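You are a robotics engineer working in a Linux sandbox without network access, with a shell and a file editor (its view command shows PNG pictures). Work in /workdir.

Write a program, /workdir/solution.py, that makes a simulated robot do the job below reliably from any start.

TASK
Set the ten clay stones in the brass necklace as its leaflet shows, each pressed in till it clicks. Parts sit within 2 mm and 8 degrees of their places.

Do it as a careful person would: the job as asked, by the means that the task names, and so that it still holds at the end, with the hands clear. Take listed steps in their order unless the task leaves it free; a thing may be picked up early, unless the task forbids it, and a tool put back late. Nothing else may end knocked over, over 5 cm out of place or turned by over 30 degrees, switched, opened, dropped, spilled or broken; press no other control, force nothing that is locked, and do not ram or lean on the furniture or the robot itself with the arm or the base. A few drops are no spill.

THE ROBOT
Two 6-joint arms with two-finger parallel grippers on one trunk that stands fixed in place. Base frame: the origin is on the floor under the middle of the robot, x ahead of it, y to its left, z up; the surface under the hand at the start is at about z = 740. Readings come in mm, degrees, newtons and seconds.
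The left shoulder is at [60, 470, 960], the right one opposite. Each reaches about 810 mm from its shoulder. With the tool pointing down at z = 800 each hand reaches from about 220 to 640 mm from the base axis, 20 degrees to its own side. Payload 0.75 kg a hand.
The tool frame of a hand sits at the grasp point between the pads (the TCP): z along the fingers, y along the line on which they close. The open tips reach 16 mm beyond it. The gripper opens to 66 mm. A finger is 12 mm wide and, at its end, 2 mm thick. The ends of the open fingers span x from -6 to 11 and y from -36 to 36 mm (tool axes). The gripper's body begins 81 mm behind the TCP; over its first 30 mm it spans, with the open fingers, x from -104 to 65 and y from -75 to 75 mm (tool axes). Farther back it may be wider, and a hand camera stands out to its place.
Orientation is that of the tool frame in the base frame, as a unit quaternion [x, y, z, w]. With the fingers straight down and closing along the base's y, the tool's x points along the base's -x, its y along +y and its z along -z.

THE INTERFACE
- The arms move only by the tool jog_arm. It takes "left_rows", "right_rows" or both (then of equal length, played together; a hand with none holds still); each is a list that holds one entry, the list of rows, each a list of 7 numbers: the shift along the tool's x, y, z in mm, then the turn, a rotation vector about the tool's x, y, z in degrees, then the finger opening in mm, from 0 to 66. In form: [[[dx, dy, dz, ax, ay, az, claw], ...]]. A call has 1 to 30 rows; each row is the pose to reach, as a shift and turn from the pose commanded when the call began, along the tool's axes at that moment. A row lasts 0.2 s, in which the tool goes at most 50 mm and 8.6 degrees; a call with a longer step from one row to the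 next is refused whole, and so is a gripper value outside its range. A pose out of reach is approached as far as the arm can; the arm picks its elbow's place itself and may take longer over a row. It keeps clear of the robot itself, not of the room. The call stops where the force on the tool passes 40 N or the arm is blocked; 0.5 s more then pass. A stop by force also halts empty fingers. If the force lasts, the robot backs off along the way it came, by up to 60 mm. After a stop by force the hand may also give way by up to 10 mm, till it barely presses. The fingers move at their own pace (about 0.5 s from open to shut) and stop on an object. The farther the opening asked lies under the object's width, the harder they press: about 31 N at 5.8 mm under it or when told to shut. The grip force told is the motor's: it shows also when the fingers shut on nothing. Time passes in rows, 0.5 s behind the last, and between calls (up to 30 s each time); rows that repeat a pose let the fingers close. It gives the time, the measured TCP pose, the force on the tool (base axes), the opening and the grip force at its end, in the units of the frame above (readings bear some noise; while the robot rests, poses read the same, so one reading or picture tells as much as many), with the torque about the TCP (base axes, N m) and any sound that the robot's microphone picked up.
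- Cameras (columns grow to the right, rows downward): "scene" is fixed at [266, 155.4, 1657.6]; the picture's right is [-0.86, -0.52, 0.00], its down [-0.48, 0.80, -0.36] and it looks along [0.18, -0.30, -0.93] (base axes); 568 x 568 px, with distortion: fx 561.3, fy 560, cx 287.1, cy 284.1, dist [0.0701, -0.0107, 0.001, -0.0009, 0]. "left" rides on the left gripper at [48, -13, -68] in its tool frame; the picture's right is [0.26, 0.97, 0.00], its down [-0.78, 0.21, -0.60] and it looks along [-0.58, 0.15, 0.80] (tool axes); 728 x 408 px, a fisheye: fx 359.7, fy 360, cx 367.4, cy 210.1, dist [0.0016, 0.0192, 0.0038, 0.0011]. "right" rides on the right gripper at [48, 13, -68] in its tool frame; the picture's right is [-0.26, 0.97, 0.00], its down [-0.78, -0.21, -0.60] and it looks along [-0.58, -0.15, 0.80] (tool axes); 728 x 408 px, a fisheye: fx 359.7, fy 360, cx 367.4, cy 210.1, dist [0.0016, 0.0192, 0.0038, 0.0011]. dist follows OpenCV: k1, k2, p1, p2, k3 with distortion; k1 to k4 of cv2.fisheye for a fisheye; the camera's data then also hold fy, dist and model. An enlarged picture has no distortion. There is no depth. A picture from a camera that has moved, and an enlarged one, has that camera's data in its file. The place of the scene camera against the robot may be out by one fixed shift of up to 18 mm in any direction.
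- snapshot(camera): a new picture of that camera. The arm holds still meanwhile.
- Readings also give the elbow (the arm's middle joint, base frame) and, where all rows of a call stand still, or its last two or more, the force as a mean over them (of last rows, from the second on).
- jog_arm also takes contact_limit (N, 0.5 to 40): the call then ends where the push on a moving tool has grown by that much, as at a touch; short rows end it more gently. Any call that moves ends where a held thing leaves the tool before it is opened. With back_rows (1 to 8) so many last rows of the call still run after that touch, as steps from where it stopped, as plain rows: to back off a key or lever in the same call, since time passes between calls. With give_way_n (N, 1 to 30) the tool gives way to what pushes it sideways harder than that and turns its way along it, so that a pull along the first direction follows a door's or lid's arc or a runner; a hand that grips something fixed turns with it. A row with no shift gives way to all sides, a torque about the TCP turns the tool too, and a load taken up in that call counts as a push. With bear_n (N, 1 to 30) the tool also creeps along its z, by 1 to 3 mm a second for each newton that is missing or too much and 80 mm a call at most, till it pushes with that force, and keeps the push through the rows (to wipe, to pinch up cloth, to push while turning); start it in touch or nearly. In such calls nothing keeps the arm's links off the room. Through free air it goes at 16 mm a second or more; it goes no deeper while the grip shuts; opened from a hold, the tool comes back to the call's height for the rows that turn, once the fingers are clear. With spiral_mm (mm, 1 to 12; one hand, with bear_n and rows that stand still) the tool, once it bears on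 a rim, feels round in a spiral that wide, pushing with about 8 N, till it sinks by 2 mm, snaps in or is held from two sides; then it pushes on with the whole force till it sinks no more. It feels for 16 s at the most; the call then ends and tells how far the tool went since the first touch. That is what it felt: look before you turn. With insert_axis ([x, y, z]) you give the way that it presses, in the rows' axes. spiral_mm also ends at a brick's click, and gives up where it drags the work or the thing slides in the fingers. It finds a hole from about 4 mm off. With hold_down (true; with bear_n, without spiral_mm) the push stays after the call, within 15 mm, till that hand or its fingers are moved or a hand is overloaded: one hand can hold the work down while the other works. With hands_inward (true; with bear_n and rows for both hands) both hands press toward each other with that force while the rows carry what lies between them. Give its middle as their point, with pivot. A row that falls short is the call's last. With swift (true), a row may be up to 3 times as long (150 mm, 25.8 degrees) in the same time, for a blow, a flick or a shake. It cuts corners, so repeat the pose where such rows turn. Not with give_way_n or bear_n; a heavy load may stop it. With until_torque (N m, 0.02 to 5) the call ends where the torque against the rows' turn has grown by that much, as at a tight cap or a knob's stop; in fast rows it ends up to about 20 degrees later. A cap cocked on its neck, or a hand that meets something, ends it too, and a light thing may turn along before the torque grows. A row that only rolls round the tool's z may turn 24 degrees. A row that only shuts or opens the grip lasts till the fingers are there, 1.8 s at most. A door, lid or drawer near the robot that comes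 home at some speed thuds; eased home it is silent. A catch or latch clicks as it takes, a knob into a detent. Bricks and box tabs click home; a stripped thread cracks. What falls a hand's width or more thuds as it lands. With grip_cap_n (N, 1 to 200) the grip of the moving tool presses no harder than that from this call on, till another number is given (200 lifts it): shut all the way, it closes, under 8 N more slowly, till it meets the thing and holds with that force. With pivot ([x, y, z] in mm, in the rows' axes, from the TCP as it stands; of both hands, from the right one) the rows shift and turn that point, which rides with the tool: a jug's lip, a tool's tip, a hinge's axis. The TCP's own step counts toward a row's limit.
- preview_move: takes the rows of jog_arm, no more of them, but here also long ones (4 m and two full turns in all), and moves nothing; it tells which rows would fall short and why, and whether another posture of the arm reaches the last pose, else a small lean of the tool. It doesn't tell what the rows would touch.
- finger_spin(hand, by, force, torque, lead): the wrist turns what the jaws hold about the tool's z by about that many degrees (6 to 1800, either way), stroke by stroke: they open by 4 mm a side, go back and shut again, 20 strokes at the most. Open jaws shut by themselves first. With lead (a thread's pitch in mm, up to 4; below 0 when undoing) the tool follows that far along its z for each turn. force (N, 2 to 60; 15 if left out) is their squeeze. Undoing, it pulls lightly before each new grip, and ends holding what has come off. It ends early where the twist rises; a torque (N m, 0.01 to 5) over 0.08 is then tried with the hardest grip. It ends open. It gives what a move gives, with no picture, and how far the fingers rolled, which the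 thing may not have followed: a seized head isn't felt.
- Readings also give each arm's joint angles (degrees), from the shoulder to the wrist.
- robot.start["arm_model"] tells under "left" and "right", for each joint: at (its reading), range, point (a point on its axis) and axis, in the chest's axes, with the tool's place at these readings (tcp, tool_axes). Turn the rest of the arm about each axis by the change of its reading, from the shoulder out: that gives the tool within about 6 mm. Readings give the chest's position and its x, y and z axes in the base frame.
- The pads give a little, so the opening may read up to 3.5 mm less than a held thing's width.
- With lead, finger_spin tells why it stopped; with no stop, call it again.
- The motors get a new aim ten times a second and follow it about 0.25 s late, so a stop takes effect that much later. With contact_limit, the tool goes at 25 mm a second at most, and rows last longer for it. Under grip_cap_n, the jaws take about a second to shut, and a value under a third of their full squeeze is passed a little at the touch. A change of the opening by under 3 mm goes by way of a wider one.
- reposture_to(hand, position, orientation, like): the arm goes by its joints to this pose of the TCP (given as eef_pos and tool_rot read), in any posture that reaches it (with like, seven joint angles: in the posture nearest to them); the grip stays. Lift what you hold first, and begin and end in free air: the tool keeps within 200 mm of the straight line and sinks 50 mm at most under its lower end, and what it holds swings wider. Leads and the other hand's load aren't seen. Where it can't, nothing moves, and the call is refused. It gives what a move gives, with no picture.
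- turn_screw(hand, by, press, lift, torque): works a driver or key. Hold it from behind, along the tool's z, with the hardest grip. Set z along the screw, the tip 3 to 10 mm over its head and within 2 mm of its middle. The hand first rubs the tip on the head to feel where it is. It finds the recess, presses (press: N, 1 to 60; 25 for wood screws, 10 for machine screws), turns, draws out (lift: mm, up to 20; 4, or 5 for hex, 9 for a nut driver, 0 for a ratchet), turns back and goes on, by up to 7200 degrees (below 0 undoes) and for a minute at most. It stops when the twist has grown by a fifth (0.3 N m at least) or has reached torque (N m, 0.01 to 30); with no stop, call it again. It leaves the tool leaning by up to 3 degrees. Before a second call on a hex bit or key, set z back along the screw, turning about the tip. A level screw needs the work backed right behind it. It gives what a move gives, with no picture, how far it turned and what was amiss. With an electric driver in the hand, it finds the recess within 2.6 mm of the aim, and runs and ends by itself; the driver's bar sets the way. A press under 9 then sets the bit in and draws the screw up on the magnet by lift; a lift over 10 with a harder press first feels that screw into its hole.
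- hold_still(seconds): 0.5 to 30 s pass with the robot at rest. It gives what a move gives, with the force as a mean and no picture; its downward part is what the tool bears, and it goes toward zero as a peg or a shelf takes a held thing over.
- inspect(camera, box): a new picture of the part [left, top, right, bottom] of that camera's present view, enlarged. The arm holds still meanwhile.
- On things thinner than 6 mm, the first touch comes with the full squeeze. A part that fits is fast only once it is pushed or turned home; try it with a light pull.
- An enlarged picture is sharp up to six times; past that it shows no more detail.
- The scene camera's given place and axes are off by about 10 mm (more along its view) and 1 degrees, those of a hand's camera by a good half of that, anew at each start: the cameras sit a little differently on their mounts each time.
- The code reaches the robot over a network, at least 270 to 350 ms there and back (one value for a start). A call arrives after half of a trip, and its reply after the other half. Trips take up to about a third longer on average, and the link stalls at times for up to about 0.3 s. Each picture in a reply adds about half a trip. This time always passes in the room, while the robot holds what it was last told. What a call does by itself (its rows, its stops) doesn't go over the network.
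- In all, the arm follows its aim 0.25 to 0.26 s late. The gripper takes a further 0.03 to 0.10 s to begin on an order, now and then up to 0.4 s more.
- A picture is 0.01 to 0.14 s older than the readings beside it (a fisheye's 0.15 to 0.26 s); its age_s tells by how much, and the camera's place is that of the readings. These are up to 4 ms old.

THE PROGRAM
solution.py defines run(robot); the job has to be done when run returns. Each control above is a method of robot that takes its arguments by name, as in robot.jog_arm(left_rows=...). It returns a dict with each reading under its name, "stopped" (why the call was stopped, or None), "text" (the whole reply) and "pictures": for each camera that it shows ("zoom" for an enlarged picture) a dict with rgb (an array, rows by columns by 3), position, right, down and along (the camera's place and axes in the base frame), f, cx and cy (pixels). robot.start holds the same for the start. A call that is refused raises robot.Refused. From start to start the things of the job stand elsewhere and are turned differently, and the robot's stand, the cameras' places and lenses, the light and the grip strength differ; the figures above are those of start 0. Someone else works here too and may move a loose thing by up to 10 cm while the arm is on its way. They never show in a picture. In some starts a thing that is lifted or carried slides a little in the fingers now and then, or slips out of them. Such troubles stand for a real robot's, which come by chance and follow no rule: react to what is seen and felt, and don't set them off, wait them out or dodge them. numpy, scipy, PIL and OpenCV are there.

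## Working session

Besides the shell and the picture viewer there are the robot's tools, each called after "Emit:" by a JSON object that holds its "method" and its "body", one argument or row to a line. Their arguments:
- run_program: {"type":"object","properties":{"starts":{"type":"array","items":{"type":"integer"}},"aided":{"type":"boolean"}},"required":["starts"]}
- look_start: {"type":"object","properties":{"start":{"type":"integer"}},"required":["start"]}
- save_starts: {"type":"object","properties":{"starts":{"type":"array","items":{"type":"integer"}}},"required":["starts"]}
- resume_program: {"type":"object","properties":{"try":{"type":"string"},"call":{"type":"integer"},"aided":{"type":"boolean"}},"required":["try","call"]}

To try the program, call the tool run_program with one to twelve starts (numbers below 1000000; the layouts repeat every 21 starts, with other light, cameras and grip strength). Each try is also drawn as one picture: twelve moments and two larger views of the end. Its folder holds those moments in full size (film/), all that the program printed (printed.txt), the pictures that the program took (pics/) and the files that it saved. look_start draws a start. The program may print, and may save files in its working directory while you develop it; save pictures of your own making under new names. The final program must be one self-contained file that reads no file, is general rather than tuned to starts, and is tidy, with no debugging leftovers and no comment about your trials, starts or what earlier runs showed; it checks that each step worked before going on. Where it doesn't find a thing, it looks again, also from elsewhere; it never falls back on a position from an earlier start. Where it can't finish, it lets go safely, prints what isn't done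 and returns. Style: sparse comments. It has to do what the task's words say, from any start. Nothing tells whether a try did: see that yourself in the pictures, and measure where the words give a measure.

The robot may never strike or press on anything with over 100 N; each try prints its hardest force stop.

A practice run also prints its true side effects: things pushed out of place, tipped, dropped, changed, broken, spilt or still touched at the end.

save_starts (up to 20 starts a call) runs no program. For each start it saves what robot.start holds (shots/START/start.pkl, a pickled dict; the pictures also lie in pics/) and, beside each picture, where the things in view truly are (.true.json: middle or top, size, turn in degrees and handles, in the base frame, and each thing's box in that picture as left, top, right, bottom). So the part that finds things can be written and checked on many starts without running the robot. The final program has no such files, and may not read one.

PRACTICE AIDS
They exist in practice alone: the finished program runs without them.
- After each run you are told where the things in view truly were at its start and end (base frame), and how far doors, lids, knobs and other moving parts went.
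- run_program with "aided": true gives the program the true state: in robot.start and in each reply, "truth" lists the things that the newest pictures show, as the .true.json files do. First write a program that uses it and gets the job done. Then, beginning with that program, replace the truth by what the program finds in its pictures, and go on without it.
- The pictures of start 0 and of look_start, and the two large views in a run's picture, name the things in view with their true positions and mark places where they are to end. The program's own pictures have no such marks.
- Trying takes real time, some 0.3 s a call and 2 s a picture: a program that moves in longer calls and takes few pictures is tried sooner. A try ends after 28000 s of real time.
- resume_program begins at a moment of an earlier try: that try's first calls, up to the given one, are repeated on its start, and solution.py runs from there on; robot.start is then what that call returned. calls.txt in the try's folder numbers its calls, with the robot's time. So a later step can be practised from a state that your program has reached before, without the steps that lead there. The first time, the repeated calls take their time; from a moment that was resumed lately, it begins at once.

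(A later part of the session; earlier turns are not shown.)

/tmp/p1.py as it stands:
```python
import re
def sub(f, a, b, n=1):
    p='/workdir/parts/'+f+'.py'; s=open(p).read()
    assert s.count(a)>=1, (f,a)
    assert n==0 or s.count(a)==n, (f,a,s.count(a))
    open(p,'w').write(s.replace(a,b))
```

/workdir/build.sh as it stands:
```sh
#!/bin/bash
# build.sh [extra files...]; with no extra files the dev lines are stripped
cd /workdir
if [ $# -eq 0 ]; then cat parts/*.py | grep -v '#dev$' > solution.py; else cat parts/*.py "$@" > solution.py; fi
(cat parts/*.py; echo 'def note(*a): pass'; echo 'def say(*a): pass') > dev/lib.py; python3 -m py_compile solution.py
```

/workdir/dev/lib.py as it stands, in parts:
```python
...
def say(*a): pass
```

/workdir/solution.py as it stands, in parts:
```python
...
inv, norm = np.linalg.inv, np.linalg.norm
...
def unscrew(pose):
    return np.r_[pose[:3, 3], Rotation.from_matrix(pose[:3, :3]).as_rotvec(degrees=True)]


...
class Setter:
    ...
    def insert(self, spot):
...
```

```bash
cd /workdir && sed -n '/^class Stone:/,$p' solution.py
```

```text
class Stone:
    def __init__(self, kind, pose):
        self.kind, self.pose = kind, pose
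        self.jammed, self.grip_lift, self.bad_yaws = False, 0.0, []

    @property
    def place(self):
        return apply(self.pose, self.kind.middle)

    def seen_at(self, pose):
        turn = yaw_of(self.pose) - yaw_of(pose)
        self.pose = pose @ level(0, 0, 0, turn - wrap(turn, self.kind.period))


class Bench:
    """What is known about the things on the table, and the looking that keeps it up to date."""

    def __init__(self, robot):
        self.clicks = []
        self.arms = [Arm(robot, side, self.clicks) for side in ('left', 'right')]
        self.necklace = Necklace(self.arms)
        self.pad, self.busy = None, self.arms[1]
        self.loose, self.missed, self.last_place = [], [], {}

    def clicked(self, since):
        """Whether a click that still holds was heard after so many sounds."""
        return self.clicks[since:][-1:] == ['snap']

    def park(self):
        self.busy.travel(tool_pose((300, 430 * self.busy.sign, 900), -20 * self.busy.sign), PAD + 90)

    def use(self, arm):
        if self.busy is not arm:
            self.park()
        self.busy = arm
        return arm

    def prepare(self):
        """Calibrates both arms on their fingers and on the necklace, and looks for the stones."""
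        for arm in self.arms:
            self.use(arm)
            for shift in (0, 50, -50):
                arm.travel(tool_pose((370 + shift, 290 * arm.sign - 65, 880), -10 * arm.sign + shift))
                if arm.find_mount():
                    break
            else:
                raise Trouble(f'the {arm.side} fingers were not found in their camera')
            self.find_necklace(((305, 0), (210, -40), (210, 45)))
            if self.pad is None:
                self.pad = self.necklace.pose
            self.survey([(x, y * arm.sign) for x, y in SURVEY], lambda: len(self.loose) >= len(SETTINGS), arms=[arm])

    def view_necklace(self, distance, turn, held=None):
        """Looks for the necklace from a stand, past the body of a held stone. Gives the view and the fit."""
        arm = self.busy
        arm.travel(vantage([arm], self.necklace.pose[:3, 3], distance, turn)[1])
        view = arm.look()
        fit = self.necklace.measure(view, held, search=True)
        if fit:
            self.necklace.learn(view, fit)
            for each in self.arms:
                each.fence, each.midline = (self.necklace.pose if self.pad is None else self.pad)[:2, 3] + (132, 0)
        return view, fit

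    def find_necklace(self, stands, held=None):
        """Measures the necklace from as many stands (distance, turn) as given, with more stands to spare."""
        wanted = len(stands)
        for stand in stands + SPARE_STANDS:
            wanted -= bool(self.view_necklace(*stand, held)[1])
            if not wanted:
                return
        raise Trouble('the necklace was not found')

    def is_set(self, kind, pose):
        place = (inv(self.necklace.pose) @ pose)[:2, 3]
        return any(SETTINGS[index][0] is kind and norm(place - spot[:2, 3]) < kind.radius
                   for index, spot in self.necklace.filled.items())

    def note_stones(self, view, centre, half):
        """Enters the loose stones that the view shows around a place in the list, and gives them."""
        ground, seen = Ground(view, centre, half, TABLE + 6), []
        for kind in KINDS:
            if all(index in self.necklace.filled for index in settings_for(kind)):
                continue
            for pose in ground.stones(kind, self.pad, self.necklace.pose):
                if self.is_set(kind, pose):
                    continue
                known = [stone for stone in self.loose
                         if stone.kind is kind and norm((stone.pose - pose)[:2, 3]) < kind.radius + 6]
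                if not known:
                    known = [Stone(kind, pose)]
                    self.loose += known
                known[0].seen_at(pose)
                seen.append(known[0])
        self.loose = [stone for stone in self.loose if stone in seen or all(
            norm((stone.place - other.place)[:2]) > 0.6 * (stone.kind.radius + other.kind.radius) for other in seen)]
        return seen

    def forget(self, stone):
        self.loose = [each for each in self.loose if each is not stone]
        self.missed.append(stone)
        self.last_place[stone.kind] = stone.place

    def misses(self, stone):
        """How often a stone like this one was not found at its place on a closer look."""
        return sum(each.kind is stone.kind and norm((each.place - stone.place)[:2]) < 12 for each in self.missed)

    def survey(self, places, done, distance=280, turn=0.0, arms=None):
        """Looks at places, given against the pad, until done."""
        for place in places:
            if done():
                break
            point = apply(self.pad, (*place, TABLE - PAD))
            arm, pose = vantage(arms or self.arms, point, distance, turn, self.busy)
            self.use(arm).opening = 62.0
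            arm.travel(pose)
            self.note_stones(arm.look(), point, 0.82 * distance)

    def stones(self, kind, wanted):
        """The loose stones of a kind. Where too few are known, it looks for more, first where one was lost."""
        def known(misses=1):
            return [stone for stone in self.loose if stone.kind is kind and self.misses(stone) <= misses]

        def enough():
            return len(known()) >= wanted
        places = np.array([(x, y * side) for side in (1, -1) for x, y in SURVEY + WIDER_SURVEY], float)
        if kind in self.last_place:
            lost = apply(inv(self.pad), self.last_place.pop(kind))[:2]
            for distance, turn in ((190, 0), (280, 0), (190, 60), (190, -60)):
                self.survey([lost], enough, distance, turn)
            places = places[np.argsort(norm(places - lost, axis=1))]
        self.survey(places, enough)
        self.survey(places, lambda: known(np.inf), turn=60.0)
        return known() or known(np.inf)

    def obstacles(self, stone, height):
        """Outline points of what the fingers could meet when they hold the stone with its underside at a height."""
        necklace = self.necklace.pose
        bodies = [(each.kind, each.pose) for each in self.loose if each is not stone]
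        bodies += [(SETTINGS[index][0], necklace @ spot) for index, spot in self.necklace.filled.items()]
        points = [apply(pose, lift(kind.outline[::10], 0)) for kind, pose in bodies]
        if height < PAD - 4:
            points.append(apply(self.pad, lift(PAD_EDGE, 0)))
        elif height < PAD + 0.8:
            points.append(apply(necklace, BRASS))
        return np.vstack(points + [np.zeros((0, 3))])[:, :2]


RESTS = ((-88, 66), (-88, -66), (30, 0))
ATTEMPTS = 8
FIRM_PUSH = 21.0


def clearance(room, most):
    """How far each finger stands off a stone that has so much room beside it."""
    return float(np.clip((room - 4) / 1.6, 2.5, most))


class Setter:
    """Carries one stone after the other to its setting and presses it in."""

    def __init__(self, bench):
        self.bench, self.necklace = bench, bench.necklace
        self.stone, self.hop, self.held, self.grip_width, self.clarity = None, None, None, 0.0, 0.0
        self.heard = 0

    @property
    def arm(self):
        return self.bench.busy

    def stop(self, stone, pose, setting=None):
        return Stop(self.bench.arms, stone.kind, pose, self.bench.obstacles(stone, pose[2, 3]), setting)

    def rests(self, stone):
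        """Free places on the pad, where the stone can be put down and gripped anew."""
        taken = self.bench.obstacles(stone, PAD)
        poses = [self.bench.pad @ level(x, y, 0) for x, y in RESTS]
        free = [pose for pose in poses if norm(taken - pose[:2, 3], axis=1).min() > stone.kind.radius + 2]
        return [self.stop(stone, pose) for pose in free]

    def route(self, stone, index):
        """The stone's first hop toward the setting."""
        start, goal = self.stop(stone, stone.pose), self.stop(stone, self.necklace.pose @ seat(index), index)
        for yaw in stone.bad_yaws:
            start.costs += 8 * (abs(wrap(yaw_of(stone.pose) + YAWS - yaw)) < 40)[:, None]
        return plan(self.bench.arms, stone.kind, start, goal, self.rests(stone))

    def against_seat(self, stone, index):
        return inv(self.necklace.pose @ seat(index)) @ stone.pose

    def in_cup(self, stone, index):
        offset = self.against_seat(stone, index)
        return (norm(offset[:2, 3]) < 2 and offset[2, 3] < 3.8 and tilt_of(offset) < 12
                and abs(wrap(yaw_of(offset), stone.kind.period)) < (5 if stone.kind.petal_length else 9))

    def choose(self, indices):
        """The stone and the setting to do next, among the settings of one step."""
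        kind = SETTINGS[indices[0]][0]
        stones = self.bench.stones(kind, len(indices))
        if not stones:
            raise Lost(f'no {kind.name} stone was found')
        for stone in stones:
            for index in indices:
                if norm(self.against_seat(stone, index)[:2, 3]) < 2 * kind.radius:
                    return stone, index
        hops = [[self.route(stone, index) for index in indices] for stone in stones]
        costs = np.array([[hop.cost for hop in row] for row in hops])
        row, column = min(zip(*linear_sum_assignment(costs)),
                          key=lambda pair: (hops[pair[0]][pair[1]].arm is not self.arm, costs[pair]))
        return stones[row], indices[column]

    def lose(self, stone, reason):
        self.bench.forget(stone)
        raise Trouble(f'the {stone.kind.name} stone {reason}')

    def hover(self, stone, index, height):
        """Brings the hand that suits the stone's way above it."""
        hop = self.hop = self.route(stone, index)
        if hop.cost >= BLOCKED:
            self.lose(stone, 'is out of reach')
        self.bench.use(hop.arm).opening = 50.0
        self.arm.travel(raised(hop.grasp(stone.pose), height))

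    def approach(self, stone, index):
        """Looks at the stone from close above, until the plan for it stands."""
        for _ in range(4):
            before = stone.pose
            self.hover(stone, index, 38)
            if stone not in self.bench.note_stones(self.arm.look(), stone.place, 110):
                self.lose(stone, 'is not where it was')
            room = self.stop(stone, stone.pose).room[self.hop.grip // 9]
            if (norm((stone.pose - before)[:2, 3]) < 8 and abs(wrap(yaw_of(stone.pose) - yaw_of(before))) < 12
                    and room > min(self.hop.start.room[self.hop.grip // 9] - 3, 14)):
                break
        return room

    def pick(self, stone, room):
        arm, kind, hop = self.arm, stone.kind, self.hop
        width = kind.width(hop.grip)
        arm.opening = width + 2 * clearance(room, 9)
        arm.move(raised(hop.grasp(stone.pose), 1.5))
        covariance = spread(3, 3, 1, 0.3, 0.3, 4) if tilt_of(stone.pose) < 4 else spread(3, 3, 2, 5, 5, 5)
        height = 0.0
        for tries in range(6):
            view, was_high = arm.look(NARROW), height > 6
            behind = inv(view.camera) @ self.necklace.pose if off_pad(self.bench.pad, stone.place) < 0 else None
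            fit = fit_stone(view, kind, [inv(view.camera) @ stone.pose], covariance, 3, behind, colour=0.1)
            if not fit:
                guesses = [inv(view.camera) @ frame(shift) @ stone.pose for shift in lift(4 * compass(6), 0)]
                fit = fit_stone(view, kind, guesses, covariance, 3, behind, share=0.7)
            if not fit:
                self.lose(stone, 'is not between the fingers')
            seen = on_floor(view.camera, fit.pose, self.bench.pad, self.necklace.pose)
            goal = raised(hop.grasp(view.camera @ seen), stone.grip_lift)
            miss = unscrew(inv(goal) @ arm.pose)
            height = arm.pose[2, 3] - goal[2, 3]
            there = (-1.7 - 0.2 * tries < height < 1.0 + 0.2 * tries and abs(miss[0]) < 1.7 + 0.25 * tries
                     and abs(miss[1]) < 2.5 and abs(miss[5]) < 4.6)
            if there or was_high and height > 6:
                break
            arm.nudge(goal, (4, 0, 16), free=height < 6)
        stone.bad_yaws.append(yaw_of(stone.pose) + hop.grip)
        if not there:
            raise Trouble(f'the fingers did not get round the {kind.name} stone')
        arm.grip(0)
        if not width - 4.5 < arm.width < width + 2:
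            raise Trouble(f'the grip on the {kind.name} stone failed')
        in_hand = arm.mount @ seen
        across = apply(in_hand, lift(kind.outline, 5))[:, 1]
        self.held = inv(arm.mount) @ frame((0, -(across.min() + across.max()) / 2, 0)) @ in_hand
        self.stone, self.grip_width = stone, arm.width
        stone.bad_yaws.pop()

    def holding(self):
        return self.held is not None and self.arm.width > self.grip_width - 4

    def carry(self, spot):
        """Holds the stone above a spot, given against the necklace."""
        goal = self.necklace.pose @ raised(spot, 24) @ inv(self.arm.mount @ self.held)
        self.arm.travel(goal, goal[2, 3])

    def see_held(self, view, afresh):
        """Measures the stone in the fingers afresh, or follows it only where it has slid."""
        kind, behind = self.stone.kind, inv(view.camera) @ self.necklace.pose
        if not self.holding():
            raise Trouble(f'the {kind.name} stone has left the fingers')
        place = (inv(behind) @ self.held)[:3, 3]
        at_rim = over_cup(place[:2]) and place[2] < RIM + 4 and not kind.petal_length
        fit = fit_stone(view, kind, [self.held], spread(0.8, 0.8, 0.6, 1, 1, 2), 1.5, behind, colour=0, least=15)
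        if not at_rim and (not fit or fit.share < (0.85 if afresh else self.clarity - 0.1)):
            shifts = 2.5 * np.vstack([np.eye(3), -np.eye(3)])
            guesses = tipped([self.held], 12) + [self.held @ frame(shift) for shift in shifts]
            fit = better(fit, fit_stone(view, kind, guesses, spread(2, 2, 2, 5, 5, 5), 3, behind, colour=0))
        if afresh:
            self.held, self.clarity = (fit.pose, fit.share) if fit else (self.held, 0.8)
        elif (fit and fit.share > self.clarity - (0.04 if at_rim else 0.1)
              and norm(apply(fit.pose, kind.body) - apply(self.held, kind.body), axis=1).max() > 1):
            self.held = fit.pose

    def sight(self, spot, afresh=False, free=True):
        """The held stone's pose against a spot of the necklace. None where the necklace is not seen."""
        view = self.arm.look(MIDDLE)
        self.see_held(view, afresh)
        fit = self.necklace.measure(view, apply(self.held, self.stone.kind.body))
        if not fit:
            return None
        if free:
            self.necklace.learn(view, fit)
        offset = inv(fit.pose @ spot) @ self.held
        return offset

    def steer(self, offset, height, free=True):
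        arm = self.arm
        in_hand = arm.mount @ self.held
        arm.nudge(arm.pose @ in_hand @ inv(offset) @ frame((0, 0, height)) @ inv(in_hand), in_hand[:3, 3], free)

    def enter(self, spot):
        """Lines the held stone up over the cup and lowers it. True once it is inside the rim."""
        heard, offset = len(self.bench.clicks), self.sight(spot, afresh=True)
        for tries in range(8):
            if offset is None or offset[2, 3] < 4.2 or len(self.bench.clicks) > heard:
                break
            aligned = norm(offset[:2, 3]) < 0.65 + 0.13 * tries and norm(unscrew(offset)[3:]) < 2 + 0.3 * tries
            if aligned and offset[2, 3] < 10.5:
                break
            self.steer(offset, np.clip(offset[2, 3], 7, 8.5), free=offset[2, 3] > 5.5)
            offset = self.sight(spot, free=offset[2, 3] > 5.5)
        for _ in range(4):
            if self.bench.clicked(heard):
                return True
            if offset is None or norm(offset[:2, 3]) > 4:
                return False
            if offset[2, 3] < (4.2 if norm(offset[:2, 3]) < 1.1 else 3.6):
                return True
            self.steer(offset, 2.3, free=False)
            offset = self.sight(spot, free=False)
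        return offset is not None and offset[2, 3] < 5.5 and norm(offset[:2, 3]) < (1.5 if offset[2, 3] < 4.6 else 1.1)

    def insert(self, spot):
        self.carry(spot)
        for _ in range(2):
            if self.enter(spot):
                return
            self.arm.move(raised(self.arm.pose, 12))
            self.necklace.loosen(1, 0.7)
            if not self.necklace.found:
                self.necklace.loosen(60, 15)
                self.bench.find_necklace(((280, 0),), apply(self.held, self.stone.kind.body))
                self.carry(spot)
        self.stone.grip_lift = 1.2 - self.stone.grip_lift
        raise Trouble(f'the {self.stone.kind.name} stone did not enter its setting')

    def release(self):
        arm, stone, hop = self.arm, self.stone, self.hop
        stone.pose, stone.jammed = arm.pose @ arm.mount @ self.held, False
        self.held = None
        arm.grip(stone.kind.width(hop.grip) + 2 * clearance(hop.stop.room[(hop.turn + hop.grip) // 9 % len(YAWS)], 7))
        arm.move(raised(arm.pose, 16))

    def set_down(self):
        """Puts the held stone on the table or the pad, where its hop ends."""
        target = self.hop.stop.pose @ level(0, 0, 0, self.hop.turn)
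        self.carry(inv(self.necklace.pose) @ target)
        for tries in range(5):
            view = self.arm.look(NARROW)
            self.see_held(view, not tries and self.clarity == 0)
            offset = inv(target) @ view.camera @ self.held
            if offset[2, 3] < 1.5:
                break
            self.steer(offset, 0, free=False)
        self.release()
        self.stone.pose = target

    def examine(self, stone, index):
        """Looks at a stone that lies at its setting. Gives the seat's pose as this arm sees it."""
        kind = stone.kind
        self.necklace.loosen(1, 0.7)
        view = self.arm.look(MIDDLE)
        guess = inv(view.camera) @ stone.pose
        necklace = self.necklace.measure(view, apply(guess, kind.body))
        if not necklace:
            raise Trouble('the setting was not seen')
        self.necklace.learn(view, necklace)
        turn = yaw_of(self.against_seat(stone, index))
        spot = necklace.pose @ seat(index, turn - wrap(turn, kind.period))
        mask = self.necklace.mask(view, necklace.pose, index)
        seated = [spot @ frame((0, 0, z)) for z in (0.5, 2)]
        fit = fit_stone(view, kind, seated, spread(0.5, 0.5, 1.2, 2, 2, 2), 1.5, necklace.pose, mask)
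        if not fit or fit.share < 0.85:
            askew = fit_stone(view, kind, tipped([guess], 12), spread(2, 2, 2, 5, 5, 5), 3, necklace.pose, mask)
            fit = better(fit, askew)
        if not fit:
            self.lose(stone, 'is not at its setting')
        stone.pose = self.necklace.pose @ inv(necklace.pose) @ fit.pose
        if not self.in_cup(stone, index):
            raise Trouble(f'the {kind.name} stone lies askew on its setting')
        return view.camera @ spot

    def press(self, stone, index):
        """Presses on the stone with the closed fingertips until it clicks."""
        arm, bench = self.arm, self.bench
        top = apply(self.examine(stone, index), stone.kind.middle + (0, 0, STONE_HEIGHT))
        tip = np.array([3.65 - 4.9 * np.clip(arm.pose[2, 0] / 0.05, -1, 1), 0, 16])
        heard = len(bench.clicks)
        arm.grip(0)
        arm.nudge(frame(top - apply(arm.pose, tip)) @ arm.pose, tip, free=False)
        for force in (8, 5, 5, 5, 5, 5, 5, 5):
            arm.lean(force, tip)
            firm = arm.push > FIRM_PUSH
            if firm or bench.clicked(self.heard):
                break
        arm.move(raised(arm.pose, 20))
        self.necklace.loosen(1, 0.7)
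        if not bench.clicked(heard):
            arm.grip(44)
            self.examine(stone, index)
            stone.jammed = firm and self.against_seat(stone, index)[2, 3] > (0.35 if stone.kind.petal_length else 1.4)
            if not bench.clicked(self.heard) and (stone.jammed or not firm):
                raise Trouble(f'the {stone.kind.name} stone did not click')
        turn = yaw_of(self.against_seat(stone, index))
        self.necklace.filled[index] = seat(index, turn if stone.kind.petal_length else 0)
        bench.loose.remove(stone)
        self.heard = len(bench.clicks)

    def set_stone(self, stone, index):
        if self.in_cup(stone, index) and not stone.jammed:
            self.hover(stone, index, 18)
            return self.press(stone, index)
        for _ in range(4):
            self.clarity = 0.0
            self.pick(stone, self.approach(stone, index))
            if self.hop.stop.setting is not None:
                self.insert(level(*SETTINGS[index][1:], 0, self.hop.turn))
                self.release()
                return self.press(stone, index)
            self.set_down()
        raise Trouble(f'the {stone.kind.name} stone could not be turned for its setting')

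    def clear_hand(self):
        """Puts down a stone that is still held, notes where a lost one fell, and lifts the open hand."""
        arm, stone, hop = self.arm, self.stone, self.hop
        if self.holding():
            arm.move(raised(arm.pose, 15))
            stops = [hop.start] if hop.start.pose[2, 3] < PAD - 6 else self.rests(stone) or [hop.start]
            self.hop = hop.redirected(self.bench.arms, stops)
            return self.set_down()
        if self.held is not None:
            stone.pose, self.held = arm.pose @ arm.mount @ self.held, None
            self.bench.forget(stone)
        elif arm.opening == 0 and arm.width > 3:
            arm.grip(min(arm.width + 8, 66))
        arm.move(raised(arm.pose, 30))

    def do_step(self, kind):
        failures, troubled = 0, False
        while indices := [index for index in settings_for(kind) if index not in self.necklace.filled]:
            try:
                if troubled:
                    self.clear_hand()
                if not self.necklace.found:
                    self.arm.opening = 62.0
                    self.necklace.loosen(60, 15)
                    self.bench.find_necklace(((300, 0), (210, 40)))
                troubled = False
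                self.set_stone(*self.choose(indices))
            except Trouble as trouble:
                failures, troubled = failures + 1, True
                if failures == ATTEMPTS or isinstance(trouble, Lost):
                    raise
                print(f'Trying again: {trouble}.')

    def review(self):
        """Looks the necklace over. Stones not seen in their places count as loose again. True if there are none."""
        filled = self.necklace.filled
        doubtful = set(filled)
        self.arm.opening = 62.0
        for stand in ((270, 0), (230, 45), (230, -45)) + SPARE_STANDS:
            view, necklace = self.bench.view_necklace(*stand)
            for index in list(doubtful) if necklace else []:
                mask = self.necklace.mask(view, necklace.pose, index)
                fit = fit_stone(view, SETTINGS[index][0], [necklace.pose @ filled[index]],
                                spread(0.5, 0.5, 0.7, 1, 1, 2), 1.5, necklace.pose, mask)
                if fit and norm(fit.change[:3]) < 2:
                    doubtful.remove(index)
            if not doubtful:
                break
        for index in doubtful:
            self.bench.loose.append(Stone(SETTINGS[index][0], self.necklace.pose @ filled.pop(index)))
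        return not doubtful

    def do_job(self):
        self.bench.prepare()
        for _ in range(3):
            for kind in KINDS:
                self.do_step(kind)
            if self.review():
                return


def run(robot):
    bench = Bench(robot)
    setter = Setter(bench)
    try:
        setter.do_job()
    except (Trouble, robot.Refused) as trouble:
        print(f'Stopped: {trouble}.')
    for _ in range(3):
        try:
            setter.clear_hand()
            bench.park()
            break
        except (Trouble, robot.Refused) as trouble:
            print(f'While leaving: {trouble}.')
    missing = [kind.name for index, (kind, _, _) in enumerate(SETTINGS) if index not in bench.necklace.filled]
    print('Not set: ' + ', '.join(missing) + '.' if missing else 'All ten stones are set.')
```

```bash
cd /workdir && python - <<'E'
import sys; sys.path.insert(0,'/tmp')
from p1 import sub
sub('80_job', """        offset = inv(fit.pose @ spot) @ self.held
        say('rel', unscrew(offset), 'neck', fit.matched, round(fit.share, 2), fit.change)  #dev
        return offset
""", """        say('rel', unscrew(inv(fit.pose @ spot) @ self.held), 'neck', fit.matched, round(fit.share, 2), fit.change)  #dev
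        return inv(fit.pose @ spot) @ self.held
""")
E
./build.sh && cp solution.py /workdir/dev/final_candidate.py && md5sum solution.py && grep -cE "#dev|say\(|note\(" solution.py
```

```text
bfddd21aa031e7a40e13eb4cbd1f0225  solution.py
0
```

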